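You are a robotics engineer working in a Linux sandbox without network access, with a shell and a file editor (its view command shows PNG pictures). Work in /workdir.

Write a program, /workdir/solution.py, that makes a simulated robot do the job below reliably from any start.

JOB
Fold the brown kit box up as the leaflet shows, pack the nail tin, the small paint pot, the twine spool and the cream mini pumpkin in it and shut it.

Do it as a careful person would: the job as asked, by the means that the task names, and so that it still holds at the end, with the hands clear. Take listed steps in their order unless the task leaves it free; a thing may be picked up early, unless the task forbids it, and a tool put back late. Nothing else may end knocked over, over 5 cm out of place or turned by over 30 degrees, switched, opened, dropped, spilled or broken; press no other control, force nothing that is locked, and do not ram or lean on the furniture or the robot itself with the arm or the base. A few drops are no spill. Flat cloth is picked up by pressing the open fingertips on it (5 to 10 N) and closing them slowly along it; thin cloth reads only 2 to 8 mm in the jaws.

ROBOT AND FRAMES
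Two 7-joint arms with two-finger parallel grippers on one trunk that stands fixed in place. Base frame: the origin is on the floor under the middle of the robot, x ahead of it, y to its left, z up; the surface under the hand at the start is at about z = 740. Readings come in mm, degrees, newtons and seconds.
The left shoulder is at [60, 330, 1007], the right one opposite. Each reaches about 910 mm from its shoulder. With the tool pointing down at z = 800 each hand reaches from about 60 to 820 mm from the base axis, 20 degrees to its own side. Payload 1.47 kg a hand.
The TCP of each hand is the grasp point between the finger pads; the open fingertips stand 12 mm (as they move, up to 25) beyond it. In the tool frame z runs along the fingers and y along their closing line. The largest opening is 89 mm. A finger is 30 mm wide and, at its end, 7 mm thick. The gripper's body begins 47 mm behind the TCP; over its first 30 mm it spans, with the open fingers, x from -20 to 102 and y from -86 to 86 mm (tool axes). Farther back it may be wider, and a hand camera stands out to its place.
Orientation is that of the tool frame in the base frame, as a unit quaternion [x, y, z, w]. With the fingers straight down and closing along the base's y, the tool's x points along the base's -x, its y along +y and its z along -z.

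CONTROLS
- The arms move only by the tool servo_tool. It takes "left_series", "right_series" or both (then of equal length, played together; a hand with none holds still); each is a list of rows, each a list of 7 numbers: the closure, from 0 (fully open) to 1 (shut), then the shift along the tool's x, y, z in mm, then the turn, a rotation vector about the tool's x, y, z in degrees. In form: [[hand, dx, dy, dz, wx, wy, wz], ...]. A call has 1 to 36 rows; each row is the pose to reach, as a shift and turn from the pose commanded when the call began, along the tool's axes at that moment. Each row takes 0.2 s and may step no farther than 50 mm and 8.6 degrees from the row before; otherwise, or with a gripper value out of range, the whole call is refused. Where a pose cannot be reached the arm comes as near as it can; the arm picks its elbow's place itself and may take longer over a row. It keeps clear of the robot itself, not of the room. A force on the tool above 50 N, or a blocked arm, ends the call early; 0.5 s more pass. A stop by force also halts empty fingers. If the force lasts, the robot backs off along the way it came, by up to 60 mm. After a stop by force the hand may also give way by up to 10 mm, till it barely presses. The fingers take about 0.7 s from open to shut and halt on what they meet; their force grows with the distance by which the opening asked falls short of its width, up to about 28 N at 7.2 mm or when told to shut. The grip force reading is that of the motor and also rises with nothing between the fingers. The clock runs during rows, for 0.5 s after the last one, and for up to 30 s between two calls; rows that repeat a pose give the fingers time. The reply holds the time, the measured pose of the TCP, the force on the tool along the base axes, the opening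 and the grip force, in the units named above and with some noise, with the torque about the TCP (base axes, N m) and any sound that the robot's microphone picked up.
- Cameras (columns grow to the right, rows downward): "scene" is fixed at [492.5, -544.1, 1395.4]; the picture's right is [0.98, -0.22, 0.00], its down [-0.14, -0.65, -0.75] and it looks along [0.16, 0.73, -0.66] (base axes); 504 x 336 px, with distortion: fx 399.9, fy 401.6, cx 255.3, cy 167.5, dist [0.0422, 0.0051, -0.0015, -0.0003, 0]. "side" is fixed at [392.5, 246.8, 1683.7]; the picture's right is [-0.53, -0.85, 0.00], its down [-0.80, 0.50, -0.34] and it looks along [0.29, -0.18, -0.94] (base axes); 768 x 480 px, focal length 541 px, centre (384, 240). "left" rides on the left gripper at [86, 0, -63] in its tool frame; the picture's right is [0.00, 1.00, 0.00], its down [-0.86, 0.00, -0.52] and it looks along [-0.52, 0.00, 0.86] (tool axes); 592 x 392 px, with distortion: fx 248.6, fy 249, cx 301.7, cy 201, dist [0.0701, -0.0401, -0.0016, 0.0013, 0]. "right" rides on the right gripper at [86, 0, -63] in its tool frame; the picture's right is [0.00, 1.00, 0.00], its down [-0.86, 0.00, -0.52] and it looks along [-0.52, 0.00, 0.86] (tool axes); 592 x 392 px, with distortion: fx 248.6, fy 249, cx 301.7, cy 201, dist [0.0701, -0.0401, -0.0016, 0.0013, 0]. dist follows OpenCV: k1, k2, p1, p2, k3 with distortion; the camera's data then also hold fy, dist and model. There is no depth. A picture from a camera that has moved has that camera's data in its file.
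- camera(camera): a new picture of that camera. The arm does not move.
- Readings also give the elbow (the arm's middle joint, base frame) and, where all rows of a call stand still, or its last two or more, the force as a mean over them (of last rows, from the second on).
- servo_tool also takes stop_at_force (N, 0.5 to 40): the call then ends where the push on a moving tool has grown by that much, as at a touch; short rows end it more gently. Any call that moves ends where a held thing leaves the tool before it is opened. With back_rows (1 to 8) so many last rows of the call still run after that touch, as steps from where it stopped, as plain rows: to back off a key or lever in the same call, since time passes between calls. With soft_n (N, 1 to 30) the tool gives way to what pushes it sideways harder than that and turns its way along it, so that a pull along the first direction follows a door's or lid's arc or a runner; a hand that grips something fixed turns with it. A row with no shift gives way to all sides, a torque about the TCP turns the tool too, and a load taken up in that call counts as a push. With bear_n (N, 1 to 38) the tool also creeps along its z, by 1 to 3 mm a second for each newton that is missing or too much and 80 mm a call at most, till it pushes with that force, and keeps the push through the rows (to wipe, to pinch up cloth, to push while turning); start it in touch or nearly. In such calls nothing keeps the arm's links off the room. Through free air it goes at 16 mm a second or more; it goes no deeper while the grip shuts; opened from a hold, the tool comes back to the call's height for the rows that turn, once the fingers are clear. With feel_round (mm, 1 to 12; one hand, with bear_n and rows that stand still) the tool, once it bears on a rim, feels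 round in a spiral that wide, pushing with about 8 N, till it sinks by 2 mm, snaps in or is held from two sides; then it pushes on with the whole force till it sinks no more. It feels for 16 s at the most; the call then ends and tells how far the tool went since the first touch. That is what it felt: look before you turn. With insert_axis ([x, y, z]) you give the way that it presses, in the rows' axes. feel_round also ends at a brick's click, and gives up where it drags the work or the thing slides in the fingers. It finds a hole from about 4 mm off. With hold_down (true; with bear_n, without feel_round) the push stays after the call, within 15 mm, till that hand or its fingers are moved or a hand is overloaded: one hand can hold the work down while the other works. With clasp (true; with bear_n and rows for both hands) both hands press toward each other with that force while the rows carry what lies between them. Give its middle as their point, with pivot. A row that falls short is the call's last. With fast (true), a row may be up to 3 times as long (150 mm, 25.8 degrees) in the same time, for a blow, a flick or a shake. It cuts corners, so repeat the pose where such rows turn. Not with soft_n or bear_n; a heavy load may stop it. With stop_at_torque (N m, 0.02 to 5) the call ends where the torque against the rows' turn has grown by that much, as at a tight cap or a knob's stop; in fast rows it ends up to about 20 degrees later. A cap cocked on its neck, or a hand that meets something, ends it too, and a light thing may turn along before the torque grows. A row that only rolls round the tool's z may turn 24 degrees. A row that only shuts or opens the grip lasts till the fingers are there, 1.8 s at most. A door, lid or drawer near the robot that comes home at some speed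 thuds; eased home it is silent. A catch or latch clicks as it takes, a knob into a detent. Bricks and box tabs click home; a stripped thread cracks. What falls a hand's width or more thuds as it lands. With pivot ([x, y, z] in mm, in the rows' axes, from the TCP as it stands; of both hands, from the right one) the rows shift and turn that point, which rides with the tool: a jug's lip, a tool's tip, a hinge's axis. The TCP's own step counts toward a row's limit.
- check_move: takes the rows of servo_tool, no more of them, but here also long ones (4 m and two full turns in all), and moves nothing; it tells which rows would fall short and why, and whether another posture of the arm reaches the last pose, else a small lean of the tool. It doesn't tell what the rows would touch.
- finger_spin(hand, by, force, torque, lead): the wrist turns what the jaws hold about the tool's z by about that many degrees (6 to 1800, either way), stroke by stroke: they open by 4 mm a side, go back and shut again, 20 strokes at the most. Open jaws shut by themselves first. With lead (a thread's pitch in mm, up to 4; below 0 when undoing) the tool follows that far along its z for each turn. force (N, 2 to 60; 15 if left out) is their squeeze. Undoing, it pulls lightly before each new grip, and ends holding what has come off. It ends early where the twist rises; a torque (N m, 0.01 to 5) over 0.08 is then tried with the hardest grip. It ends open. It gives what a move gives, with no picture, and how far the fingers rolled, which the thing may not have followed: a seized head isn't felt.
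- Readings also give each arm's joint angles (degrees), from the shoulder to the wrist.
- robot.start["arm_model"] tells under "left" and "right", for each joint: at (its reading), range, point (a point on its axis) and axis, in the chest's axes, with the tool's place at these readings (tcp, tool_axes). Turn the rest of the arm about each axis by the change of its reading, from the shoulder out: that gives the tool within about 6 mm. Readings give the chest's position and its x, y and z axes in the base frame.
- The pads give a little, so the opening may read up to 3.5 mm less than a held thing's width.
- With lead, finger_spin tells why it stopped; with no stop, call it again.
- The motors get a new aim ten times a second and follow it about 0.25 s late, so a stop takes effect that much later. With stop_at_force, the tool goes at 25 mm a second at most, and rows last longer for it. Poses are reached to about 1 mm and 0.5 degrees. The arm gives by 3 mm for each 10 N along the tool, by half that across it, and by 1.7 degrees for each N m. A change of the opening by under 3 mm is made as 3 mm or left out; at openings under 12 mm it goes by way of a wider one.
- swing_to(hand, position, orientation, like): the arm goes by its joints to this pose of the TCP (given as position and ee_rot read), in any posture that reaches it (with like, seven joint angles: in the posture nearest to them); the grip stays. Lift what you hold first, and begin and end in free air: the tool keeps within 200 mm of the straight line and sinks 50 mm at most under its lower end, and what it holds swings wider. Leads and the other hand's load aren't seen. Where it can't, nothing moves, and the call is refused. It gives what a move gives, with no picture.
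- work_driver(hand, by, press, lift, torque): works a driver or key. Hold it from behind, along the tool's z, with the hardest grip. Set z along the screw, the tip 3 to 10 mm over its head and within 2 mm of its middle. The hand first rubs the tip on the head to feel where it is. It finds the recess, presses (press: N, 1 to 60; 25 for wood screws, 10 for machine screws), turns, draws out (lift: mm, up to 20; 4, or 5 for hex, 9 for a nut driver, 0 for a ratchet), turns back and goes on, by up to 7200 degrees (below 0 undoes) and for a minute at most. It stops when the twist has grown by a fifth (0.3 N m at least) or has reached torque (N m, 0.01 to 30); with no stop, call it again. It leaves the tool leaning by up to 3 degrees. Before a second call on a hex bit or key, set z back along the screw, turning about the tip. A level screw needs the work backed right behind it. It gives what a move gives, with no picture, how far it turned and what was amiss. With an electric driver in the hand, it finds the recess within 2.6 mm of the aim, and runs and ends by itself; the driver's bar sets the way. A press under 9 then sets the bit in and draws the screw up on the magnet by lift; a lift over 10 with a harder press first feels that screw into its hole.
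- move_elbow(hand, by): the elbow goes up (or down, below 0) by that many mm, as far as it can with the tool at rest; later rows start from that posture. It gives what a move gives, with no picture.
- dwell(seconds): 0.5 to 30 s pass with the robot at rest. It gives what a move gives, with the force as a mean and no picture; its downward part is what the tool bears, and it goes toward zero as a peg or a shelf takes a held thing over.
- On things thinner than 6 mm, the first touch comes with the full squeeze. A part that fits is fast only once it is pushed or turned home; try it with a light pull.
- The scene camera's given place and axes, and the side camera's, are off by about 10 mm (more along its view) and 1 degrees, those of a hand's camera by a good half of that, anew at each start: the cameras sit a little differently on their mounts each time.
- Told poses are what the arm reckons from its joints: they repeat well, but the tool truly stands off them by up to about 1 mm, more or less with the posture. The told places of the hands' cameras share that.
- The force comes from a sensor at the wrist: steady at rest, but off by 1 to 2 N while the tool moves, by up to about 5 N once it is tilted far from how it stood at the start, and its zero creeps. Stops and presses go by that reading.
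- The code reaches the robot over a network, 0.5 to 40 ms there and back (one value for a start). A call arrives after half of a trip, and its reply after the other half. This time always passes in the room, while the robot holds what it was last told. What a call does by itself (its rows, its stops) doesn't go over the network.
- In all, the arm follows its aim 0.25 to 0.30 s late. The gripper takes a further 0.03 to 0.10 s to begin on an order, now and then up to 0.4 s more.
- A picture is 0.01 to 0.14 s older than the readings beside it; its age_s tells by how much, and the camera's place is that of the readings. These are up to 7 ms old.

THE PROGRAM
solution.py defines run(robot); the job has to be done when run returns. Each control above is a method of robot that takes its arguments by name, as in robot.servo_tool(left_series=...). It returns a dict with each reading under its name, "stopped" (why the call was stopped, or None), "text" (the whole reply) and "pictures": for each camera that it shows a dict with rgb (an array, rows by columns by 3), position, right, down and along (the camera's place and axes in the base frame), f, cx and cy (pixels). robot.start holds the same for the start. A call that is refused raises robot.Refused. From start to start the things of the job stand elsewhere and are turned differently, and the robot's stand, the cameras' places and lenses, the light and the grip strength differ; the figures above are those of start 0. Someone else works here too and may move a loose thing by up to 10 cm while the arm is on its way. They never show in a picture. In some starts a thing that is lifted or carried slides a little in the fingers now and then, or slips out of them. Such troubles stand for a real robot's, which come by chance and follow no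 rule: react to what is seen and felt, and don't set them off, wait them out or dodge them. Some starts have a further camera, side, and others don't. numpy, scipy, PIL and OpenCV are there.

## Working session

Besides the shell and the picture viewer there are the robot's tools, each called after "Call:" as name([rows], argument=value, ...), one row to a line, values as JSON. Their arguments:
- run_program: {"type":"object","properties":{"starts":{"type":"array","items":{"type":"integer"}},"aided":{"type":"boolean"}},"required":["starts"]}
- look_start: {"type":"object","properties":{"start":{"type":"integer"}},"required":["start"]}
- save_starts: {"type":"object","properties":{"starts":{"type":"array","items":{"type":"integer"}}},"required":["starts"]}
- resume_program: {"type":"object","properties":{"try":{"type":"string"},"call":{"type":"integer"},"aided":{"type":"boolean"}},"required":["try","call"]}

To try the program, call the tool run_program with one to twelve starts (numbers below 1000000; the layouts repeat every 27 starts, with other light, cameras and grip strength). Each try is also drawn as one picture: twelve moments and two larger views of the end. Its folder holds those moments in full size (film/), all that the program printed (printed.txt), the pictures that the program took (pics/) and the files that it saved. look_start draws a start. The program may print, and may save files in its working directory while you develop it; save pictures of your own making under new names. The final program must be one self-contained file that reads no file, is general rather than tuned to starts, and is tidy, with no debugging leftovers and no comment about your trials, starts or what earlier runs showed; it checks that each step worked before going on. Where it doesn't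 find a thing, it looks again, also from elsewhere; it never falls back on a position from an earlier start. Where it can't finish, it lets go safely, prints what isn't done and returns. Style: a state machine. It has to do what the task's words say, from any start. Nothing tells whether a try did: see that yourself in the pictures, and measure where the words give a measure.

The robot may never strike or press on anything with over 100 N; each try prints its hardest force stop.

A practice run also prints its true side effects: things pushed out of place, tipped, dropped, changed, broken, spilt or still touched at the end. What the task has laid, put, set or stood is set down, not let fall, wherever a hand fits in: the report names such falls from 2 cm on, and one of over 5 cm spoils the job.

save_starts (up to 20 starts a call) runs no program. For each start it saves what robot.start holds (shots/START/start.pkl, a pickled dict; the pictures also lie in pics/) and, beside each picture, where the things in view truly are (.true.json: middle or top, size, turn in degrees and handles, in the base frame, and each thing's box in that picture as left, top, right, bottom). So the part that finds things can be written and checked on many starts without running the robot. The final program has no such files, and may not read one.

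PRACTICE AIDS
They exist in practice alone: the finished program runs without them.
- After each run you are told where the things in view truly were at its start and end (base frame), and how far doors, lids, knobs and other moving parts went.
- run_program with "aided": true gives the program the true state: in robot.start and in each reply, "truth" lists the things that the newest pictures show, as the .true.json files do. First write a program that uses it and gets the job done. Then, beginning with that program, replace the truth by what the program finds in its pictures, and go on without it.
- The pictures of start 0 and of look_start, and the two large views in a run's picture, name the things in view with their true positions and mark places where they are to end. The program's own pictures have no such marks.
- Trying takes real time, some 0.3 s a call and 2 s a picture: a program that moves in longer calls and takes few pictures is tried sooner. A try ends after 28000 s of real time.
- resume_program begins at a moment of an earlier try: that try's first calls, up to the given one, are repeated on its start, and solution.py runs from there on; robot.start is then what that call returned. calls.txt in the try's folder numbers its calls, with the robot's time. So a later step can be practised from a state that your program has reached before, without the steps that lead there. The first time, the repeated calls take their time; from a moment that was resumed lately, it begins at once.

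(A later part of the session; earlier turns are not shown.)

```bash
cd /workdir; cat dev/c_job.py | head -520
```

```text
# ---------------------------------------------------------------- the job

CLEAR, HIGH, FINGER = 115.0, 215.0, 8.0
INSIDE_EDGE, PACKING_X, CARRY, GRIP = 46.0, 510.0, 82.0, 26.0
SIDES = {-1: "near", 1: "far"}
SLOTS = [np.array([u, v, CARD]) for u in (-37.0, 37.0) for v in (-22.0, 34.0)]
SPOTS = [np.array([u, v, CARD]) for u in range(-52, 53, 4) for v in range(-42, 47, 4)]
LID_STANDS = [*product(range(10, 91, 8), (0, 12, 24, 36)), *product([90], (48, 60, 68, 76, 90))]  # back wall, lid
HAND_SHAPE = [(0, 8, 15), (5, 14, 15), (35, 16, 15), (52, 28, 15), (62, 50, 102)]  # behind the tips, outside the pads, toward the camera


def nearer_hand(place):
    return "left" if place[1] > 0 else "right"


def tilt_to_reach(away, heading):
    """How far a hand with this heading must lean back to reach a place that lies so far from its shoulder."""
    wrists = {tilt: away - WRIST * sind(tilt) * np.array([cosd(heading), sind(heading)]) for tilt in range(0, 45, 2)}
    return min([tilt for tilt, wrist in wrists.items() if np.linalg.norm(wrist) < REACH], default=45)


def distance_to(points, place):
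    return np.linalg.norm(points[:, :2] - place[:2], axis=1).min()


def hand_room(pose, tops):
    """How far the hand, with the space between its fingers, stays from what stands under these points."""
    x, y, z = ((np.concatenate([tops - depth * Z for depth in range(0, 41, 10)]) - pose.position) @ pose.axes).T
    return min(np.max([z - fingertip(pose.width) + behind, np.abs(y) - pose.width / 2 - outside, x - ahead, -x - 15], axis=0).min()
               for behind, outside, ahead in HAND_SHAPE)


class Grasp(namedtuple("Grasp", "name hand heading tilt across gap aside higher")):
    """A way to hold a thing that is `across` wide. The pads may sit aside of its middle, or higher than usual."""

    @property
    def wide(self):
        return self.across + 2 * self.gap

    def pose(self, frame, foot, toward, width):
        """The pose that holds the thing standing at this point, low enough for the pads to lie on its widest part."""
        along, upward = leaning(toward, self.tilt), leaning(toward, self.tilt + 90)
        raised = max(3.5 + 15 * sind(self.tilt) - 15 + 9 * cosd(self.tilt), 0) / max(sind(self.tilt), 0.1)
        tips = foot + (15 + self.higher) * Z + self.aside * toward + 9 * along + raised * upward
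        return frame.pose(tips, along, -toward, self.across).opened(width)


class Job:
    """The states of the job. Each is a method that gives the next state's name, or raises Trouble."""

    def __init__(self, robot):
        self.robot, self.arms, self.eyes = robot, Arms(robot), Eyes(robot)
        self.box, self.angles, self.fixed_cameras = None, {}, []
        self.things, self.packed, self.astray, self.fallen = {}, {}, {}, {}
        self.grasps, self.missed, self.blocked, self.steepest = [], [], [], None
        self.pressed, self.failures, self.interrupted = {}, Counter(), None

    # ------------------------------------------------------------ small moves

    @property
    def lid_hand(self):
        return HANDS[self.box.mirror < 0]

    @property
    def front_hand(self):
        return HANDS[self.box.mirror > 0]

    @property
    def grasp(self):
        return self.grasps[-1]

    def outward(self, hand):
        """The direction along the box toward this hand's end."""
        return V if hand == self.lid_hand else -V

    def by_edge(self, inside, y):
        """The box's frame when it lies square to the table's edge, its middle this far inside it."""
        edge = self.eyes.edge
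        return Frame(*edge.to_base(inside * U + y * V)[:2], edge.heading, self.box.mirror)

    def card_points(self, frame):
        """The outlines of the box's panels when it lies at this frame."""
        return np.concatenate([RIMS[name][0] @ matrix.T + shift for name, (matrix, shift) in fold_up(frame, self.angles).items()])

    def room(self, frame, places):
        """How far the card at this frame stays from the nearest of some places."""
        card = self.card_points(frame)
        return min([distance_to(card, place) for place in places], default=np.inf)

    def work_place(self, inside):
        """A place at the table's edge where both hands reach the box well and it keeps clear of the things."""
        frames = [self.by_edge(inside, y * self.box.mirror) for y in range(-65, 40, 10)]
        return max(frames, key=lambda frame: min(self.room(frame, self.things.values()), 52))

    def pinch(self, hand, pose, what):
        self.arms.move(hand, pose.opened(0))
        require(self.arms.width(hand) > 1.2, f"the fingers missed the {what}")

    def press(self, poses, force):
        """Goes down to poses that just touch, then on till each hand bears this force, straight down."""
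        arms = self.arms
        arms.move_both({hand: [pose.shifted(10 * Z)] for hand, pose in poses.items()})
        free = {hand: arms.force(hand) for hand in poses}
        offsets = {hand: np.array([-0.1, 0, -0.55]) * force for hand in poses}
        for _ in range(5):
            arms.move_both({hand: [pose.shifted(offsets[hand])] for hand, pose in poses.items()}, pace=8)
            self.pressed.update(offsets)
            borne = {hand: arms.force(hand) - free[hand] for hand in poses}
            if all(f[2] > 0.85 * force and np.hypot(*f[:2]) < 0.5 + 0.07 * force for f in borne.values()):
                return
            for hand, f in borne.items():
                offsets[hand] = offsets[hand] + np.append(0.6 * f[:2], -np.clip((force - f[2]) / 1.6, -3, 6))
        require(min(f[2] for f in borne.values()) > force / 2, "there is nothing under the fingers to press on")

    def rise(self, *hands, height=CLEAR):
        """Eases off what the hands press on and takes them straight up."""
        paths = {}
        for hand in hands:
            eased = self.arms.aim[hand].shifted(-self.pressed.pop(hand, 0 * Z))
            tips = eased.height()
            if tips < height - 1:
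                paths[hand] = [eased, eased.shifted(min(5, height - tips) * Z), eased.shifted((height - tips) * Z)]
        if paths:
            self.arms.move_both(paths)

    def travel(self, hand, pose, swing=False):
        """Goes through free air. Where the hand has far to turn it swings by the joints, high above everything."""
        if swing or np.linalg.norm(self.arms.aim[hand].spin(pose)) > 100 or self.arms.twisted(hand):
            self.rise(hand, height=HIGH)
            self.arms.swing(hand, pose.shifted(max(HIGH - pose.height(), 0) * Z))
        self.arms.move(hand, pose)

    def park(self, hand):
        self.rise(hand, height=140)
        self.travel(hand, Frame(430, SHOULDERS[hand][1], 0).pose(HIGH * Z, -Z, U, OPEN))

    def holding_pose(self, frame, hand, u, away):
        out = self.outward(hand)
        return frame.pose(u * U + away * out + 6.5 * Z, leaning(out, 30), U)

    def hold_down(self, hand, u=0.0, away=32.0):
        """Holds the box's bottom down with shut fingers that lean out of the other hand's way."""
        pose = self.holding_pose(self.box, hand, u, away)
        self.travel(hand, pose.shifted(CLEAR * Z))
        self.press({hand: pose}, 25)

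    # ------------------------------------------------------------ looking

    def survey(self):
        """Finds the flat blank and the table's edge, and learns from them how the cameras really sit."""
        arms, eyes, again = self.arms, self.eyes, self.failures["survey"]
        for error in eyes.errors.values():
            error[:] = 0
        views = [eyes.view(camera, None if again else picture) for camera, picture in self.robot.start["pictures"].items()]
        rough = eyes.rough_box(views, {})
        middle = Frame(540, np.clip(rough.to_base(69 * V)[1], -90, 170) if rough else 50, 0)
        ends, height = {"left": V, "right": -V}, (210 + 50 * again) * Z
        for hand, out in ends.items():
            arms.swing(hand, middle.pose(170 * out + height, -Z, out, OPEN))
        views += [eyes.view(hand) for hand in HANDS]
        arms.move_both({hand: [middle.pose(50 * U + 140 * out + height, leaning(out, 20), U, OPEN)]
                        for hand, out in ends.items()})
        views += [eyes.view(hand) for hand in HANDS]
        close = [view for view in views if view.camera in HANDS]
        rough, eyes.edge = eyes.rough_box(views, {}), eyes.find_edge(close)
        require(rough, "the flat box is not to be seen")
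        box, _, met = eyes.fit(views, rough, {}, calibrate=eyes.cameras, reaches=(30, 20, 12, 7, 4))
        require(np.mean(met) > 0.45, "the flat box's outline is unclear")
        eyes.edge = eyes.find_edge(close)
        require(eyes.edge, "the table's edge is not to be seen")
        self.box = box
        self.fixed_cameras = [view.camera for view, share in zip(views, met) if view.camera not in HANDS and share > 0.4]
        seen = find_things(close, list(THINGS), table_grid(CELL, 0, 540, 940, -420, 540), box)
        self.things = {name: place for name, place in seen.items() if self.room(box, [place]) > 25}
        self.dev.compare('survey', met)  #dev
        self.dev.things()  #dev
        return "lay_out"

    def looking_pose(self, hand):
        out = self.outward(hand)
        return self.box.pose(40 * U + 30 * V + 150 * out + 180 * Z, leaning(out, 20), U, OPEN)

    def views(self):
        return [self.eyes.view(camera) for camera in (*HANDS, *self.fixed_cameras)]

    def look(self, *creases, back_off=True):
        """Measures the box's place and these creases, and gives the pictures."""
        arms, eyes = self.arms, self.eyes
        if back_off:
            self.rise(*HANDS)
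            arms.move_both({hand: [self.looking_pose(hand)] for hand in HANDS})
        views = self.views()
        self.dev.before(creases)  #dev
        box, angles, met = self.measure(views, self.box, creases, (14, 7, 4))
        if np.mean(met) < 0.36:
            rough = eyes.rough_box(views, self.angles, [box.mirror]) or self.box
            box, angles, met = max((box, angles, met), self.measure(views, rough, creases, (30, 20, 12, 7, 4)),
                                   key=lambda result: np.mean(result[2]))
            print('  searched', met)  #dev
        require(np.mean(met) > 0.27 and np.linalg.norm(box.origin - self.box.origin) < 250, "the box is not to be seen as it should be")
        self.box, self.angles = box, angles
        self.dev.compare('look', met)  #dev
        return views

    def measure(self, views, box, creases, reaches):
        box, angles, met = self.eyes.fit(views, box, self.angles, creases, reaches=reaches)
        likeliest = dict(angles)
        for crease in creases:
            others = [angle for angle in range(0, 100, 12) if abs(angle - angles[crease]) > 17]
            likeliest[crease] = self.eyes.likeliest(views, box, likeliest, crease, others)
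        return (box, angles, met) if likeliest == angles else self.eyes.fit(views, box, likeliest, creases)

    def check(self, least, *creases):
        for crease in creases:
            require(self.angles[crease] >= least, f"the {crease} stands at only {self.angles[crease]:.0f} degrees")

    def confirm(self, views, crease, *others):
        """Checks that a crease stands as it should, and not at one of these other angles."""
        box = self.eyes.fit(views, self.box, self.angles)[0]
        self.angles[crease] = self.eyes.likeliest(views, box, self.angles, crease, others)
        require(self.angles[crease] not in others, f"the {crease} is not where it should be")

    # ------------------------------------------------------------ the blank to the table's edge

    def drag(self, goal):
        """Slides the flat blank to another place with a hand on its front wall and one on its back wall."""
        arms, start = self.arms, self.box
        poses = {hand: self.holding_pose(start, hand, 0, 108) for hand in HANDS}
        arms.move_both({hand: [pose.shifted(CLEAR * Z)] for hand, pose in poses.items()})
        self.press(poses, 10)
        count = max(np.linalg.norm(goal.origin - start.origin) / 14, abs(goal.heading - start.heading) / 4)
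        frames = [Frame(*(start.origin + part * (goal.origin - start.origin))[:2],
                        start.heading + part * (goal.heading - start.heading), start.mirror)
                  for part in steps(0, 1, 1 / max(count, 1))]
        arms.move_both({hand: [self.holding_pose(frame, hand, 0, 108).shifted(self.pressed[hand]) for frame in frames]
                        for hand in HANDS})
        self.box = goal

    def lay_out(self):
        """Brings the blank to where its near side overhangs the table's edge, so that a finger gets under it."""
        goal = self.work_place(85)
        for _ in range(3):
            self.drag(goal)
            self.look()
            if np.linalg.norm(self.box.origin - goal.origin) < 12 and abs(self.box.heading - goal.heading) < 3.5:
                return "near_side"
        raise Trouble("the flat box does not follow the fingers")

    # ------------------------------------------------------------ sides and ears

    def under_edge(self, hinge, out, length, angle, lean, camera, width=OPEN, bite=13.0):
        """The pose in which the outer pad bears a panel that stands at this angle: on its edge, later on its face."""
        along = out * cosd(angle) + Z * sind(angle)
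        edge = hinge + Z * CARD / 2 + length * along + CARD / 2 * (out * sind(angle) - Z * cosd(angle))
        slope = along if angle > 90 - lean else -leaning(out, lean)
        return self.box.pose(edge - bite * slope, leaning(out, lean), camera, width, out)

    def near_side(self):
        """Lifts the overhanging side from below and creases it well past upright, as it springs back."""
        arms, hand = self.arms, self.front_hand

        def bearing(angle):
            return self.under_edge(-SIDE_HINGE * U - 45 * V, -U, 48.5, angle, 28, -V, bite=15)

        self.hold_down(self.lid_hand, 20)
        below = bearing(0).shifted(-13 * Z)
        above = below.back(70)
        self.travel(hand, above.shifted(60 * Z))
        arms.move(hand, above, below, *[bearing(angle) for angle in steps(0, 143, 9)])
        arms.wait(4)
        arms.move(hand, *[bearing(angle) for angle in steps(143, 62, 12)])
        self.angles["near side"] = 77
        self.look("near side")
        self.check(66, "near side")
        return "far_side"

    def side_grip(self, frame, sign, angle, tilt=0.0, width=0.0):
        """A pose on the near (-1) or far (1) side at its angle, with the blank tipped over the table's edge."""
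        tip = turn(V, -tilt)
        along = sign * U * cosd(angle) + Z * sind(angle)
        point = (INSIDE_EDGE + sign * SIDE_HINGE) * U - sign * 50 * V + Z * CARD / 2 + 21 * along
        return frame.pose(tip @ point - INSIDE_EDGE * U, -tip @ along, -sign * V, width)

    def far_side(self):
        """Tips the blank over the table's edge by its near side, which lifts the far side into the other hand."""
        arms, holder, hand = self.arms, self.lid_hand, self.front_hand
        angle, goal = self.angles["near side"], self.by_edge(INSIDE_EDGE, self.box.origin[1])
        grip = self.side_grip(self.box, -1, angle, width=30)
        astride = self.side_grip(goal, 1, 47, 17, OPEN)
        self.travel(hand, astride.shifted(50 * Z + 8 * goal.axes[:, 0]))
        self.travel(holder, grip.back(90))
        arms.move(holder, grip)
        self.pinch(holder, self.side_grip(self.box, -1, angle), "near side")
        arms.move(holder, self.side_grip(goal, -1, angle), self.side_grip(goal, -1, angle, 17), pace=15)
        self.box = goal
        arms.move(hand, astride.shifted(8 * goal.axes[:, 0]), astride)
        self.pinch(hand, self.side_grip(goal, 1, 47, 17), "far side")
        free = self.side_grip(goal, -1, angle, 17, 36)
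        arms.move(holder, free)
        arms.move(holder, free.back(55), self.side_grip(goal, -1, 90, 0, 36).shifted(goal.axes @ (130 * V + 110 * Z)))
        arms.move(hand, *[self.side_grip(goal, 1, angle) for angle in steps(64, 136, 7)])
        arms.wait(2)
        arms.move(hand, *[self.side_grip(goal, 1, angle) for angle in steps(129, 84, 7)])
        arms.jaws(hand, 30)
        self.angles["far side"] = 77
        self.look("near side", "far side")
        self.check(66, "far side")
        return "ears"

    def fold_ear(self, hand, sign, fold=146):
        """Takes an ear between the fingers and turns it about its crease."""
        arms, out, side = self.arms, self.outward(hand), self.angles[SIDES[sign] + " side"]

        def on_ear(angle, width, tilt=88.0):
            up = sign * U * cosd(tilt) + Z * sind(tilt)
            along = out * cosd(angle) + (Z * cosd(tilt) - sign * U * sind(tilt)) * sind(angle)
            point = sign * SIDE_HINGE * U + EAR_HINGE * out + 26 * up + 41 * along
            return self.box.pose(point, -up, -sign * along, width)

        first = on_ear(0, 34, side)
        self.travel(hand, first.back(65))
        arms.move(hand, first)
        self.pinch(hand, on_ear(0, 0, side), "ear")
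        arms.move(hand, *[on_ear(angle, 0) for angle in steps(0, fold, 7)])
        require(arms.width(hand) > 1.2, "the ear slipped out of the fingers")
        arms.wait(3)
        arms.move(hand, *[on_ear(angle, 0) for angle in steps(fold, fold - 49, 7)], on_ear(fold - 56, 0, side))
        arms.jaws(hand, 30)
        self.rise(hand, height=90)

    def ears(self):
        for end, hand, holder in (("front", self.front_hand, self.lid_hand), ("back", self.lid_hand, self.front_hand)):
            flat = {sign: f"{side} {end} ear" for sign, side in SIDES.items() if not self.angles.get(f"{side} {end} ear")}
            if flat:
                self.hold_down(holder, 15, 48)
                for sign, ear in flat.items():
                    self.fold_ear(hand, sign)
                    self.angles[ear] = 83
                views = self.look("near side", "far side")
                for ear in flat.values():
                    self.confirm(views, ear, 0)
        return "front_wall"

    # ------------------------------------------------------------ the front wall

    def front_wall(self):
        """Lifts the front wall by its overhanging corner and creases it."""
        arms, hand = self.arms, self.front_hand

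        def bearing(angle):
            across = np.interp(angle, [20, 60], [-70, -20])
            return self.under_edge(-END_HINGE * V + across * U, -V, 102, angle, 40, U, 40, 15)

        self.hold_down(self.lid_hand, 0, 42)
        below = bearing(0).shifted(-8 * Z)
        above = below.back(60)
        self.travel(hand, above.shifted(50 * Z))
        arms.move(hand, above, below)
        arms.move(hand, *[bearing(angle) for angle in steps(0, 92, 7)])
        arms.wait(2)
        arms.move(hand, *[bearing(angle) for angle in steps(92, 40, 13)])
        arms.move(hand, bearing(40).back(50))
        self.angles["front wall"] = 46
        self.look("near side", "far side", "front wall")
        self.check(33, "front wall")
        return "inner_wall"

    def hold_sides(self):
        """Lays the open fingers across both back ears and presses them down, which stands both sides upright."""
        arms, hand, along = self.arms, self.lid_hand, leaning(V, 80)

        def on_ears(height, width):
            return self.box.pose(84 * V + (height + 15) * Z + 22 * along, along, Z, width)

        self.travel(hand, on_ears(CLEAR, OPEN))
        arms.move(hand, on_ears(66, OPEN))
        arms.move(hand, on_ears(50, OPEN), pace=5)
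        arms.move(hand, on_ears(42, 80), pace=2)
        arms.jaws(hand, OPEN)
        arms.bear(hand, 24)
        self.angles.update({"near side": 92, "far side": 92})
        self.look("near side", "far side", "front wall", back_off=False)

    def behind_wall(self, angle):
        """The pose in which the back of the shut fingers bears the front wall at this angle."""
        pose = self.under_edge(-END_HINGE * V + 15 * U, -V, 102, angle, 40, U, 0, 15)
        return pose.shifted(self.box.axes @ (-7 * (V * cosd(40) + Z * sind(40))))

    def roll_pose(self, roll):
        """The leading fingertip on the inner wall, rolled over by this angle; the other finger backs the front wall."""
        def direction(angle):
            return V * sind(angle) + Z * cosd(angle)

        reach = np.interp(roll, [0, 60, 90, 120, 180], [38, 46, 42, 37, 40])
        point = (-END_HINGE * V + (CARD / 2 + WALL) * Z + 6.7 * direction(min(0.85 * roll, 88))
                 + reach * direction(roll) + CARD / 2 * direction(roll - 90) - V * np.interp(roll, [50, 80], [7, 0]))
        lean = np.interp(roll, [90, 120, 150, 170], [40, 27, 10, 0])
        backing = -END_HINGE - np.interp(roll, [100, 150], [4, 1.5])
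        width = (point[1] - backing) / cosd(lean) if roll > 85 else 66
        return self.box.pose(point + 15 * U, leaning(-V, lean), U, width, V)

    def inner_wall(self):
        """Rolls the inner wall over the front ears and presses the wall's top till both tabs click into their slots."""
        arms, hand, presser = self.arms, self.front_hand, self.lid_hand
        self.hold_sides()
        first = self.angles["front wall"] - 24
        arms.move(hand, self.behind_wall(first).shifted(self.box.axes @ (-45 * V + 55 * Z)), self.behind_wall(first))
        arms.move(hand, *[self.behind_wall(wall) for wall in steps(first, 80, 10)], self.roll_pose(0))
        arms.move(hand, *[self.roll_pose(roll) for roll in steps(0, 180, 4)])
        arms.jaws(hand, 0)
        self.dev.angles('shut', presser)  #dev
        require(6 < arms.width(hand) < 14, "the inner wall did not roll in")
        arms.ease()
        self.rise(presser, height=125)
        top = self.box.pose(-40 * U - 82 * V + 59 * Z, leaning((-0.7, 0.7, 0), 45), U + V)
        self.travel(presser, top.shifted(self.box.axes @ (-20 * U + 110 * V + 65 * Z)))
        arms.move(presser, top.shifted(self.box.axes @ (-20 * U + 70 * V + 40 * Z)), top.shifted(15 * Z))
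        self.press({presser: top}, 24)
        arms.jaws(hand, 22)
        for _ in range(6):
            self.dev.angles(f'clicks {arms.clicks} {arms.force(presser)}')  #dev
            if arms.clicks >= 2:
                break
            arms.jaws(hand, 0)
            arms.jaws(hand, 22)
        self.rise(presser)
        arms.move(presser, arms.aim[presser].shifted(self.box.axes @ (110 * V + 40 * Z)))
        self.travel(presser, self.looking_pose(presser))
        require(arms.clicks >= 2, "the tabs did not click home")
        self.angles.update({"near side": 89, "far side": 89, "front wall": 90, "wall top": 83, "inner wall": 97})
        self.look()
        return "back_wall"

    # ------------------------------------------------------------ back wall and lid

    def wall_grip(self, frame, width=0.0):
        return frame.pose(10 * U - 78.3 * V + 20 * Z, leaning(U, 22), U, width)

    def hold_front(self):
        """Takes hold of the finished front wall, unless the hand has it already."""
        arms, hand, grip = self.arms, self.front_hand, self.wall_grip(self.box, 30)
        if arms.aim[hand].width > 0:
            arms.move(hand, grip.back(70), grip)
            self.pinch(hand, grip, "front wall")

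    def slide_box(self):
        """Takes the box by its front wall to where it stands square and well on the table."""
        self.hold_front()
        goal = self.work_place(max(55, PACKING_X - self.eyes.edge.origin[0]))
        self.arms.move(self.front_hand, self.wall_grip(goal).shifted(Z), pace=12)
        self.box = goal

    def look_at_lid(self, *creases):
        self.rise(self.lid_hand, height=150)
        self.travel(self.lid_hand, self.box.pose(40 * U + 300 * V + 230 * Z, leaning(V, 20), U, OPEN))
        self.look("back wall", *creases, back_off=False)

    def behind(self, hinge, out, length, angle, lean, camera, bite=13.0):
        """The pose in which the shut fingers bear a panel from behind: on its edge at first, later on its face."""
        along, face = out * cosd(angle) + Z * sind(angle), out * sind(angle) - Z * cosd(angle)
        edge = hinge + length * along + CARD / 2 * face
        axis, back = leaning(out, lean), Z * sind(lean) - out * cosd(lean)
        if angle < 90 - lean:
            point = edge + bite * axis - FINGER * back
        else:
            point = edge - bite * along + FINGER * abs(back @ face) * face
        return self.box.pose(point, axis, camera)

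    def tuck_ear(self, sign, fold=160):
        """Sweeps a back ear well past its place with the back of the shut fingers, so that it stays inside."""
        arms, hand = self.arms, self.lid_hand

        def behind(angle, gap=0.0):
            along, face = V * cosd(angle) - sign * U * sind(angle), V * sind(angle) + sign * U * cosd(angle)
            point = sign * SIDE_HINGE * U + EAR_HINGE * V + 24 * Z + 30 * along + (9 + gap) * face
            return self.box.pose(point, -Z, -sign * along, 0)

        first = behind(70, 14)
        self.travel(hand, first.shifted(65 * Z))
        arms.move(hand, first, *[behind(angle) for angle in steps(70, fold, 7)])
        self.dev.angles('ear')  #dev
        arms.wait(2)
        arms.move(hand, behind(fold - 25), behind(fold - 50).shifted(25 * Z), behind(fold - 60).shifted(65 * Z))
        self.angles[SIDES[sign] + " back ear"] = 95

    def back_wall(self):
        """Creases the back wall by lifting the lid's overhanging wing, then slides the box in over the table."""
        arms, hand = self.arms, self.lid_hand

        def behind(angle):
            pose = self.under_edge(END_HINGE * V - 98 * U, V, 194, angle, 40, U, 0, np.interp(angle, [0, 60], [15, 28]))
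            return pose.shifted(self.box.axes @ (7 * (V * cosd(40) - Z * sind(40))))

        self.hold_front()
        for sign in SIDES:
            self.tuck_ear(sign)
        below = behind(0).shifted(-6 * Z)
        above = below.back(60)
        self.travel(hand, above.shifted(80 * Z))
        arms.move(hand, above, below)
        arms.move(hand, *[behind(angle) for angle in steps(0, 102, 6)])
        self.dev.angles('back')  #dev
        arms.move(hand, *[behind(angle) for angle in steps(102, 25, 9)])
        arms.move(hand, behind(25).back(70))
        self.angles["back wall"] = 33
        self.look_at_lid()
        self.check(20, "back wall")
        self.slide_box()
        self.look_at_lid("lid")
        return "wings"

    def lid_axes(self, back, lid=0.0):
        """The lid's hinge, the direction along the lid and that of its inner face."""
        hinge = END_HINGE * V + Z * CARD / 2 + WALL * (V * cosd(back) + Z * sind(back))
        return hinge, V * cosd(back + lid) + Z * sind(back + lid), Z * cosd(back + lid) - V * sind(back + lid)

    def fold_lid_part(self, part):
        """Takes the near wing (-1), the far wing (1) or the flap (0) between the fingers and turns it over."""
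        arms, hand, back = self.arms, self.lid_hand, self.angles["back wall"]
```

```bash
cd /workdir; sed -n 520,1000p dev/c_job.py
```

```text
        arms, hand, back = self.arms, self.lid_hand, self.angles["back wall"]

        def on_part(back, angle, width):
            hinge, along, face = self.lid_axes(back)
            panel = (part * U if part else along) * cosd(angle) + face * sind(angle)
            if part:
                return self.box.pose(hinge + 82 * part * U + 110 * along + 22 * panel, -panel * sind(30) - along * cosd(30), panel, width)
            return self.box.pose(hinge + 153 * along + 18 * panel, -panel, U, width)

        low, fold = (back, 127) if part else (4, 140)
        astride = on_part(back, 25, OPEN)
        self.travel(hand, astride.back(45).shifted(40 * Z))
        arms.move(hand, astride.back(45), astride, on_part(back, 25, 45), on_part(back, 25, 0))
        self.pinch(hand, on_part(back, 25, 0), "wing" if part else "flap")
        arms.move(hand, *[on_part(back + min(1.5 * share, 1) * (low - back), 25 + (fold - 25) * share, 0)
                          for share in steps(0, 1, 0.06)])
        self.dev.angles('lid part')  #dev
        arms.wait(3)
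        released = on_part(back if part else 12, 0.6 * fold, 50)
        arms.move(hand, *[on_part(back if part else 8, angle, 0) for angle in steps(fold, 0.6 * fold, 7)],
                  released, released.back(50).shifted(20 * Z))

    def wings(self):
        self.hold_front()
        for sign, side in SIDES.items():
            if self.angles.get(side + " wing", 0) < 58:
                self.fold_lid_part(sign)
                self.angles[side + " wing"] = 72
        self.look_at_lid("near wing", "far wing")
        self.check(58, "near wing", "far wing")
        return "flap"

    def flap(self):
        self.hold_front()
        self.fold_lid_part(0)
        self.arms.jaws(self.front_hand, 30)
        self.angles.update({"flap": 80, "back wall": 11, "lid": 0})
        self.look("back wall", "flap")
        self.check(60, "flap")
        return "find"

    # ------------------------------------------------------------ packing

    def looking_down(self, hand, x, y, height):
        """Takes the hand to where its camera looks straight down on this place."""
        self.rise(hand, height=160)
        self.travel(hand, Frame(min(x, 860) - 38, y, 0).pose(height * Z, leaning(-U, 28), U, OPEN))

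    def find(self):
        """Finds the things that are not packed yet, after trouble from other places each time."""
        missing = [name for name in THINGS if name not in self.packed]
        views = [self.eyes.view(hand) for hand in HANDS]
        x, y = [(680, 180), (740, 270), (620, 300), (750, 130)][self.failures["find"] % 4]
        for hand, sign in zip(HANDS, (1, -1)):
            self.looking_down(hand, x, sign * y, 235)
        views += [self.eyes.view(hand) for hand in HANDS]
        seen = find_things(views, missing, table_grid(CELL, 0, 390, 960, -440, 560), self.box, self.packed.values())
        self.things, self.fallen = {name: place for name, place in seen.items() if name not in self.astray}, {}
        self.dev.things(views)  #dev
        for name in missing:
            if name in self.astray:
                self.find_astray(name, views)
        lost = [name for name in missing if name not in self.things]
        require(not lost or self.things and self.failures["find"] > 1, "the " + " and the ".join(lost) + " can't be seen")
        return "choose"

    def packings(self, views):
        """The ways in which the packed things may lie after a knock, likeliest first."""
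        floor = self.box.to_base([(u, v, 0) for u in range(-66, 67, 3) for v in range(-57, 61, 3)])
        choices = [[Fall(0.35, place, CARD, 0, 0)]
                   + [fall._replace(score=fall.score + 0.05 * (np.linalg.norm(fall.place - place) < 12))
                      for fall in find_fallen(views, name, floor, [CARD], count=4)] for name, place in self.packed.items()]
        possible = [falls for falls in product(*choices) if not any(clash(*pair) for pair in combinations(falls, 2))]
        return sorted(((sum(fall.score for fall in falls), falls) for falls in possible), key=lambda packing: -packing[0])

    def find_astray(self, name, views):
        """Finds how a thing lies that has left the fingers, by looking at its likeliest places from straight above."""
        last, packings, falls = self.astray[name], self.packings(views), []

        def packing_beside(fall):
            return next((packing for packing in packings if not any(clash(fall, other) for other in packing[1])), (0, ()))

        def credit(fall):
            displaced = packing_beside(fall)[0] - packings[0][0]
            return fall.score + displaced - np.interp(np.linalg.norm(fall.place - last), [100, 250], [0, 0.1])

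        def merit(fall):
            return credit(fall) - 0.06 * self.misses(fall.place)

        grid = grid_about(last, 240 + 80 * min(self.failures["find"], 3))
        cells = likely_cells(views, name, grid, fold_up(self.box, self.angles))
        candidates = find_fallen(views, name, cells[apart(cells, self.things.values())], (3, 30, 48), count=6)
        for rough in sorted(candidates, key=merit, reverse=True)[:3]:
            hand, cells = nearer_hand(rough.place), grid_about(rough.place, 12).reshape(-1, 3)
            self.park(HANDS[hand == "left"])
            self.looking_down(hand, *rough.place, 170)
            falls += find_fallen([*views, self.eyes.view(hand)], name, cells, range(0, 55, 3), (0, 30, 60, 90))
            self.dev.fallen(name, rough, falls[-1], merit(falls[-1]))  #dev
            if merit(falls[-1]) > 0.45:
                break
        best = max((fall for fall in falls if credit(fall) > 0.33), key=merit, default=None)
        if best:
            self.things[name], self.fallen[name] = best.place, best
            self.dev.repacked(packing_beside(best)[1])  #dev
            self.packed.update(zip(list(self.packed), (fall.place for fall in packing_beside(best)[1])))

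    def misses(self, place):
        """How often the fingers have tried in vain to take something here."""
        return sum(np.linalg.norm(place - other) < 20 for other in self.missed)

    def others(self, name):
        return {other: place for other, place in {**self.things, **self.packed}.items() if other != name}

    def in_box(self, place):
        return bool(np.all(np.abs(self.box.from_base((*place, TABLE))[:2]) < END_HINGE))

    def level(self, name):
        """How high over the table a thing's foot is."""
        return max(CARD * self.in_box(self.things[name]), self.fallen[name].level - 4 if name in self.fallen else 0)

    def tilt(self, name):
        return self.fallen[name].tilt if name in self.fallen else 0

    def obstacles(self, name):
        """Points on the tops of what stands about a thing: the box's walls and the other things."""
        card = self.card_points(self.box)
        tops = [Frame(*place, angle).to_base([(part * THINGS[other].radius, 0, CARD + THINGS[other].height) for part in (0.4, 1)])
                for other, place in self.others(name).items() for angle in range(0, 360, 15)]
        return np.concatenate([card[card[:, 2] > TABLE + 18], *tops])

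    def grips(self, name, bearing):
        """The headings in which a hand may take a thing, each with the width between the fingers and how awkward it is."""
        radius, length, _ = THINGS[name]
        if self.tilt(name) > 45:
            return [(self.fallen[name].bearing + by, 2 * radius * abs(cosd(by)) + length * abs(sind(by)),
                     25 * abs(sind(2 * by)) + 10 * abs(sind(by))) for by in range(0, 360, 15)]
        headings = [bearing + offset for offset in range(-75, 76, 15)] + [self.box.heading + 90 * k for k in range(4)]
        return [(heading, 2 * radius, 0) for heading in headings]

    def settled(self, name):
        """Whether a thing that left the fingers has come to rest on the box's bottom, where it may stay if need be."""
        return self.in_box(self.things[name]) and self.level(name) < 10

    def plan_grasp(self, name):
        """The best way to take a thing with the hand clear of the card and the other things, or None."""
        place, tops, plans = self.things[name], self.obstacles(name), []
        for hand, shoulder in SHOULDERS.items():
            away = place - shoulder
            for heading, across, awkward in self.grips(name, bearing_of(away)):
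                tilt, offset = tilt_to_reach(away, heading), between(heading, bearing_of(away))
                tried = sum(old[:2] == (name, hand) and between(old.heading, heading) < 20 for old in self.grasps)
                cost = awkward + tilt + 0.1 * offset + 0.01 * np.linalg.norm(away) + 5 * tried ** 2
                for gap, aside, higher in product((12, 7, 4), (0, -7, 7), (0, 8)) if tilt < 45 and offset < 95 else ():
                    grasp = Grasp(name, hand, heading, tilt, across, gap, aside, higher)
                    room = hand_room(self.over_thing(0, grasp.wide, grasp), tops)
                    if grasp.wide < OPEN and room > 3 * self.settled(name):
                        plans.append((cost + 4 * max(9 - room, 0) - 5 * gap + 2 * abs(aside) + 4 * higher, grasp))
        return min(plans)[1] if plans else None

    def over_thing(self, height, width, grasp=None):
        grasp = grasp or self.grasp
        return grasp.pose(Frame(*self.things[grasp.name], grasp.heading), (height + self.level(grasp.name)) * Z, -U, width)

    def aim_at_thing(self):
        """Measures the thing's place from close by. Tells how far off it was."""
        name, hand = self.grasp[:2]
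        place = self.things[name]
        seen = find_things([self.eyes.view(hand)], [name], grid_about(place, 60), self.box, least=0.2)
        self.dev.aimed(name, place, seen)  #dev
        require(name in seen and np.linalg.norm(seen[name] - place) < 16, f"the {name} is no longer where it was")
        self.things[name] = seen[name]
        return np.linalg.norm(seen[name] - place)

    def check_hold(self):
        require(29 < self.arms.width(self.grasp.hand) < 60, f"the {self.grasp.name} is not in the fingers")

    def choose(self):
        """Chooses the next thing: first one that has gone astray, else the one that needs the hand tilted most."""
        if self.tilt("nail tin") == 90 and self.misses(self.things["nail tin"]) < 3:
            return "topple"
        plans = {name: self.plan_grasp(name) for name in self.things}
        self.dev.plans(plans)  #dev
        for name, place in list(self.things.items()):
            if self.settled(name) and (not plans[name] or self.misses(place) > 1):
                self.packed[name], plans[name] = self.things.pop(name), None
                self.dev.note(f'LEFT {name}')  #dev
        if any(plans.values()):
            ranked = sorted(filter(None, plans.values()), key=lambda grasp: -grasp.tilt)
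            self.steepest = ranked[0]
            self.grasps.append(max(ranked, key=lambda grasp: grasp.name in self.astray))
            return "pick"
        require(not self.things, "the fingers can't get at the " + " and the ".join(self.things))
        self.look("back wall")
        return "shut" if len(self.packed) == len(THINGS) else "find"

    def pick(self):
        arms, (name, hand), wide = self.arms, self.grasp[:2], self.grasp.wide
        self.park(HANDS[hand == "left"])
        self.travel(hand, self.over_thing(100, wide), swing=True)
        arms.move(hand, self.over_thing(50, wide))
        if name not in self.fallen:
            self.aim_at_thing()
            arms.move(hand, self.over_thing(45, wide))
            require(self.aim_at_thing() < 4, f"the {name} does not stand still")
        self.astray[name] = self.things[name]
        self.missed.append(self.things[name])
        if arms.move(hand, self.over_thing(40, wide), self.over_thing(0, wide), pace=5, stop_at_force=4):
            short = arms.aim[hand].position[2] - self.over_thing(0, wide).position[2]
            self.dev.note(f'short {short:.0f}')  #dev
            require(short < (16 if name in self.fallen else 0), "the fingers came down on something")
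            self.grasps[-1] = self.grasp._replace(higher=self.grasp.higher + short + 5)
            arms.move(hand, self.over_thing(0, wide))
        arms.jaws(hand, GRIP)
        self.check_hold()
        self.missed.pop()
        arms.carrying = hand
        arms.move(hand, self.over_thing(CARRY, GRIP), pace=10)
        self.check_hold()
        return "place"

    def topple(self):
        """A tin on its rim is too tall for the box: the shut fingers tip it over, from the side where they have room."""
        arms, name = self.arms, "nail tin"
        place, tops = self.things[name], self.obstacles(name)
        tin, hand = Frame(*place, self.fallen[name].bearing), nearer_hand(place)
        away = place - SHOULDERS[hand]
        heading = min((tin.heading + 90 * k for k in range(4)), key=partial(between, bearing_of(away)))
        tilt = tilt_to_reach(away, heading)

        def pushing(distance, height):
            tips = (self.level(name) + height + 15 * sind(tilt)) * Z
            return Frame(*tin.to_base(distance * U)[:2], heading).pose(tips, leaning(-U, tilt), U)

        way = max((1, -1), key=lambda way: min(hand_room(pushing(-36 * way, 38), tops) + 20, distance_to(tops, tin.to_base(38 * way * U))))
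        self.park(HANDS[hand == "left"])
        self.travel(hand, pushing(-36 * way, 110), swing=True)
        arms.move(hand, pushing(-36 * way, 65))
        self.astray[name] = place
        self.missed.append(place)
        require(not arms.move(hand, pushing(-36 * way, 38), pushing(10 * way, 38), pace=5, stop_at_force=6), f"the {name} does not tip over")
        self.look("back wall")
        return "find"

    def set_down(self, pose, early):
        """Lowers the held thing till it stands, at this pose or at most `early` mm above it, and lets it go."""
        arms, hand = self.arms, self.grasp.hand
        touched = arms.move(hand, pose.shifted(15 * Z), pace=5, stop_at_force=4)
        touched = touched or arms.move(hand, pose.shifted(-8 * Z), pace=3, stop_at_force=3)
        self.check_hold()
        self.dev.note(f'touch {bool(touched)} {arms.aim[hand].position[2] - pose.position[2]:.1f} w{arms.width(hand):.1f}')  #dev
        if arms.aim[hand].position[2] > pose.position[2] + early:
            self.blocked.append(pose.position + pose.axes[:, 2] * fingertip(self.grasp.across))
            raise Trouble(f"the {self.grasp.name} touches too early")
        arms.carrying = None
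        arms.jaws(hand, arms.width(hand) + 10)
        self.rise(hand)

    def beside_box(self):
        """Where a thing from outside passes the lid's wing on its way in, the hand leaning toward its shoulder."""
        start = self.things[self.grasp.name]
        place = self.box.to_base((140, np.clip(self.box.from_base((*start, TABLE))[1], -100, 60), 0))[:2]
        passing = self.grasp.pose(Frame(*place, bearing_of(place - SHOULDERS[self.grasp.hand])), CARRY * Z, -U, GRIP)
        return [] if self.in_box(start) else [passing]

    def free_spot(self):
        """A free slot, or else the spot with the most room. The hand that tilts most gets the slots far from its own end."""
        grasp, out, tops = self.grasp, self.outward(self.grasp.hand), self.obstacles(self.grasp.name)

        def gap(spot):
            place = self.box.to_base(spot)
            return min([distance_to(tops, place) - THINGS[grasp.name].radius]
                       + [np.linalg.norm((place - other)[:2]) - 16 for other in self.blocked])

        free = [slot for slot in SLOTS if gap(slot) > 3]
        if free:
            away = out if grasp.tilt >= self.steepest.tilt else -self.outward(self.steepest.hand)
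            return min(free, key=lambda slot: slot @ away)
        return max(SPOTS, key=lambda spot: min(gap(spot), hand_room(grasp.pose(self.box, spot, out, grasp.across + 8), tops) + 4, 7)
                   + np.linalg.norm(spot) / 100)

    def place(self):
        arms, (name, hand), spot = self.arms, self.grasp[:2], self.free_spot()
        goal = self.grasp.pose(self.box, spot, self.outward(hand), GRIP)
        arms.move(hand, *self.beside_box(), goal.shifted((CARRY - CARD) * Z))
        self.check_hold()
        self.set_down(goal, 18)
        self.packed[name] = self.box.to_base(spot)[:2]
        del self.things[name]
        self.dev.packed(name, spot)  #dev
        return "choose"

    # ------------------------------------------------------------ shutting

    def shut(self):
        """Goes on with the lid from where it stands, and first sets the box straight if it was knocked."""
        if self.angles["lid"] > 55:
            return "tuck_flap"
        if between(self.box.heading, self.eyes.edge.heading) > 6 or self.box.origin[0] < PACKING_X - 25:
            self.slide_box()
            self.arms.jaws(self.front_hand, 30)
            self.look("back wall")
        return "raise_lid"

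    def raise_lid(self):
        """Swings the lid up from behind, past upright, which stands the back wall up and creases the lid's hinge."""
        arms, hand, holder = self.arms, self.lid_hand, self.front_hand
        grip = self.box.pose(-SIDE_HINGE * U - 28 * V + 32 * Z, leaning(-V, 35), -V, 28)
        self.travel(holder, grip.shifted(80 * Z))
        arms.move(holder, grip.shifted(30 * Z), grip, pace=20)
        self.pinch(holder, grip, "near side")

        def raising(angle):
            return self.behind(END_HINGE * V + 1.5 * Z, V, 201, angle, 40, U, np.interp(angle, [10, 60], [13, 28]))

        def lowering(angle):
            return self.behind(END_HINGE * V + 49.5 * Z, V, 153, angle, 40, U, 28)

        below = raising(5.5)
        above = below.shifted(30 * V @ self.box.axes.T)
        self.travel(hand, above.shifted(130 * Z))
        arms.move(hand, above, below)
        arms.move(hand, *[raising(angle) for angle in steps(6, 98, 6)], *[lowering(angle) for angle in steps(103, 128, 4)])
        arms.wait(3)
        self.dev.angles('raised')  #dev
        arms.jaws(holder, 28)
        arms.move(holder, grip.back(70))
        self.angles.update({"back wall": 91, "lid": 36})
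        self.confirm(self.views(), "back wall", 10, 35, 60)
        return "tuck_wings"

    def lid_rim(self, gape, part):
        """The crease of the near wing (-1), far wing (1) or flap (0): a point on it, the way out, the lid's normal."""
        along, face = Z * sind(gape) - V * cosd(gape), Z * cosd(gape) + V * sind(gape)
        hinge = END_HINGE * V + (WALL + CARD / 2) * Z
        return (hinge + 82 * part * U + 112 * along, part * U, face) if part else (hinge + 153 * along, along, face)

    def astride(self, gape, part, push):
        """One finger holds the lid at this gape, the other stands this far outside a wing's or the flap's crease."""
        rim, out, face = self.lid_rim(gape, part)
        lean, inset = (33, 46) if part else (28, 43)
        return self.box.pose(rim - inset * out + CARD / 2 * face, -face * cosd(lean) - out * sind(lean),
                             np.cross(U, face) if part else U, (inset + push) / cosd(lean), -out)

    def beside_wing(self, gape, push):
        rim, out, face = self.lid_rim(gape, 1)
        return self.box.pose(rim + (push + 14) * out - 25 * face, leaning(V, 42) * cosd(20) - U * sind(20), U)

    def tuck_wings(self):
        """Pushes both wings in from the sides and lowers the lid till they are inside the box."""
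        arms, far, near = self.arms, self.lid_hand, self.front_hand
        lift, outside = self.box.axes @ self.lid_rim(50, 1)[2], -self.box.axes[:, 0]
        first = self.astride(50, -1, 26)
        arms.move(near, arms.aim[near].shifted(110 * outside + 70 * Z), first.shifted(65 * lift + 75 * outside))
        self.dev.angles('by')  #dev
        arms.move(near, first.shifted(30 * lift + 12 * outside), first.shifted(12 * lift), first, pace=20)
        self.dev.angles('near')  #dev
        beside = self.beside_wing(50, 26)
        arms.move(far, arms.aim[far].shifted(20 * lift), beside.shifted(55 * lift), beside)
        stages = ([(50, push) for push in steps(22, -6, 4)] + [(gape, -6) for gape in steps(50, 21, 3)]
                  + [(21, push) for push in steps(-2, 14, 4)])
        arms.move_both({near: [self.astride(gape, -1, push) for gape, push in stages],
                        far: [self.beside_wing(gape, push) for gape, push in stages]}, pace=8)
        self.dev.angles('wings')  #dev
        self.angles.update({"near wing": 88, "far wing": 88, "back wall": 90, "lid": 68})
        self.confirm(self.views(), "lid", 20, 36, 50)
        return "tuck_flap"

    def tuck_flap(self):
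        """Backs the box with one hand; the other pushes the flap in behind the front wall and presses the lid down."""
        arms, hand, fence = self.arms, self.front_hand, self.lid_hand
        behind = self.box.pose((END_HINGE + CARD / 2) * V + 24 * Z, leaning(V, 36), U, 84, V)
        arms.move(fence, arms.aim[fence].shifted(70 * Z), behind.shifted(self.box.axes @ (15 * V + 90 * Z)), behind.shifted(self.box.axes @ (12 * V + 15 * Z)))
        arms.move(fence, behind, pace=8)
        arms.move(hand, arms.aim[hand].shifted(75 * Z))
        first = self.astride(21, 0, 30)
        self.travel(hand, first.shifted(65 * Z))
        arms.move(hand, first.shifted(20 * Z), first, pace=12)
        self.dev.angles('front')  #dev
        arms.move(hand, *[self.astride(21, 0, push) for push in (*steps(26, -7, 4), -7)],
                  *[self.astride(gape, 0, -7) for gape in steps(21, 10, 2)])
        self.dev.angles('flap in')  #dev
        arms.move(hand, *[self.astride(10, 0, push) for push in steps(0, 34, 9)],
                  *[self.astride(gape, 0, 34) for gape in steps(10, -2, 2)])
        arms.wait(3)
        self.angles.update({"flap": 89, "lid": 90})
        views = self.look()
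        self.confirm(views, "lid", 82, 74, 66)
        self.confirm(views, "flap", 50, 25, 0)
        return "done"

    # ------------------------------------------------------------ after trouble

    def put_back(self):
        """Sets a thing that is still in the fingers down where it was taken from."""
        arms, (name, hand) = self.arms, self.grasp[:2]
        self.astray[name] = arms.aim[hand].position[:2]
        self.check_hold()
        lifted = arms.aim[hand].shifted(max(self.over_thing(CARRY, GRIP).height() - arms.aim[hand].height(), 0) * Z)
        arms.move(hand, lifted, *self.beside_box(), self.over_thing(CARRY, GRIP))
        self.astray[name] = self.things[name]
        self.set_down(self.over_thing(0, GRIP), CARRY)

    def withdraw(self, hand):
        arms = self.arms
        if arms.aim[hand].height() < CLEAR + 60:
            if arms.aim[hand].width < arms.width(hand) - 1:
                arms.jaws(hand, min(arms.width(hand) + 16, OPEN))
            self.rise(hand, height=arms.aim[hand].height() + 2 - self.pressed.get(hand, 0 * Z)[2])
            arms.move(hand, arms.aim[hand].back(50))

    def let_go(self):
        """Gets both hands clear, whatever they were doing."""
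        arms = self.arms
        moves = [self.put_back] * bool(arms.carrying) + [arms.ease] * bool(arms.bearing)
        moves += [partial(self.withdraw, hand) for hand in HANDS] + [partial(self.rise, hand, height=160) for hand in HANDS]
        for move in moves:
            with suppress(Trouble, self.robot.Refused):
                move()
            arms.carrying = None

    def recover(self):
        """Looks how the box lies now and goes back to where the interrupted step begins."""
        state = RESUME.get(self.interrupted, self.interrupted)
        if self.box:
            for hand in sorted(HANDS, key=lambda hand: -abs(self.arms.aim[hand].position[1] - SHOULDERS[hand][1])):
                self.travel(hand, self.looking_pose(hand).shifted(50 * self.failures["recover"] * Z))
            views = self.look(*STEPS[state][1:], back_off=False)
            if state == "shut":
                stands = [{**self.angles, "back wall": back, "lid": lid} for back, lid in LID_STANDS]
                self.angles = max(stands, key=partial(self.eyes.support, views, self.box))
                self.dev.note(f"stand {self.angles['back wall']} {self.angles['lid']}")  #dev
        return state


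STEPS = {  # state: what it does, and the creases that may stand anyhow when it has failed
    "survey": ("finding the box",),
    "lay_out": ("laying it out",),
    "near_side": ("folding up the first side", "near side"),
    "far_side": ("folding up the second side", "near side", "far side"),
    "ears": ("folding in the ears", "near side", "far side"),
    "front_wall": ("folding up the front wall", "near side", "far side", "front wall"),
    "inner_wall": ("locking the inner wall", "near side", "far side", "front wall"),
    "back_wall": ("folding up the back wall", "back wall"),
    "wings": ("folding the lid's wings", "back wall", "near wing", "far wing"),
    "flap": ("folding the lid's flap", "back wall", "flap"),
    "find": ("packing", "back wall"),
    "shut": ("shutting the box", "back wall", "lid"),
}
RESUME = {**dict.fromkeys(("choose", "pick", "topple", "place"), "find"),
          **dict.fromkeys(("raise_lid", "tuck_wings", "tuck_flap"), "shut")}
TRIES = {"find": 7, "pick": 8, "topple": 4, "place": 7, "tuck_flap": 5}


def report(job):
    states = list(STEPS)
    undone = [STEPS[state][0] for state in states[states.index(RESUME.get(job.interrupted, job.interrupted)):]]
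    unpacked = [name for name in THINGS if name not in job.packed]
    print("Not done: " + ", ".join(undone) + "." + (" Not in the box: " + ", ".join(unpacked) + ".") * bool(unpacked))


def run(robot):
    job, state = Job(robot), "survey"
    job, state = Dev.wrap(robot)  #dev
    while state != "done":
        try:
            state = getattr(job, state)()
            state = job.dev.next(state)  #dev
        except (Trouble, robot.Refused) as trouble:
            print(f"Trouble in {state}: {trouble}")
            job.let_go()
            job.failures[state] += 1
            if state != "recover":
                job.interrupted = state
            if job.failures[state] >= TRIES.get(state, 3):
                report(job)
                return
            state = "recover"
    print("The box is folded, packed and shut.")
```

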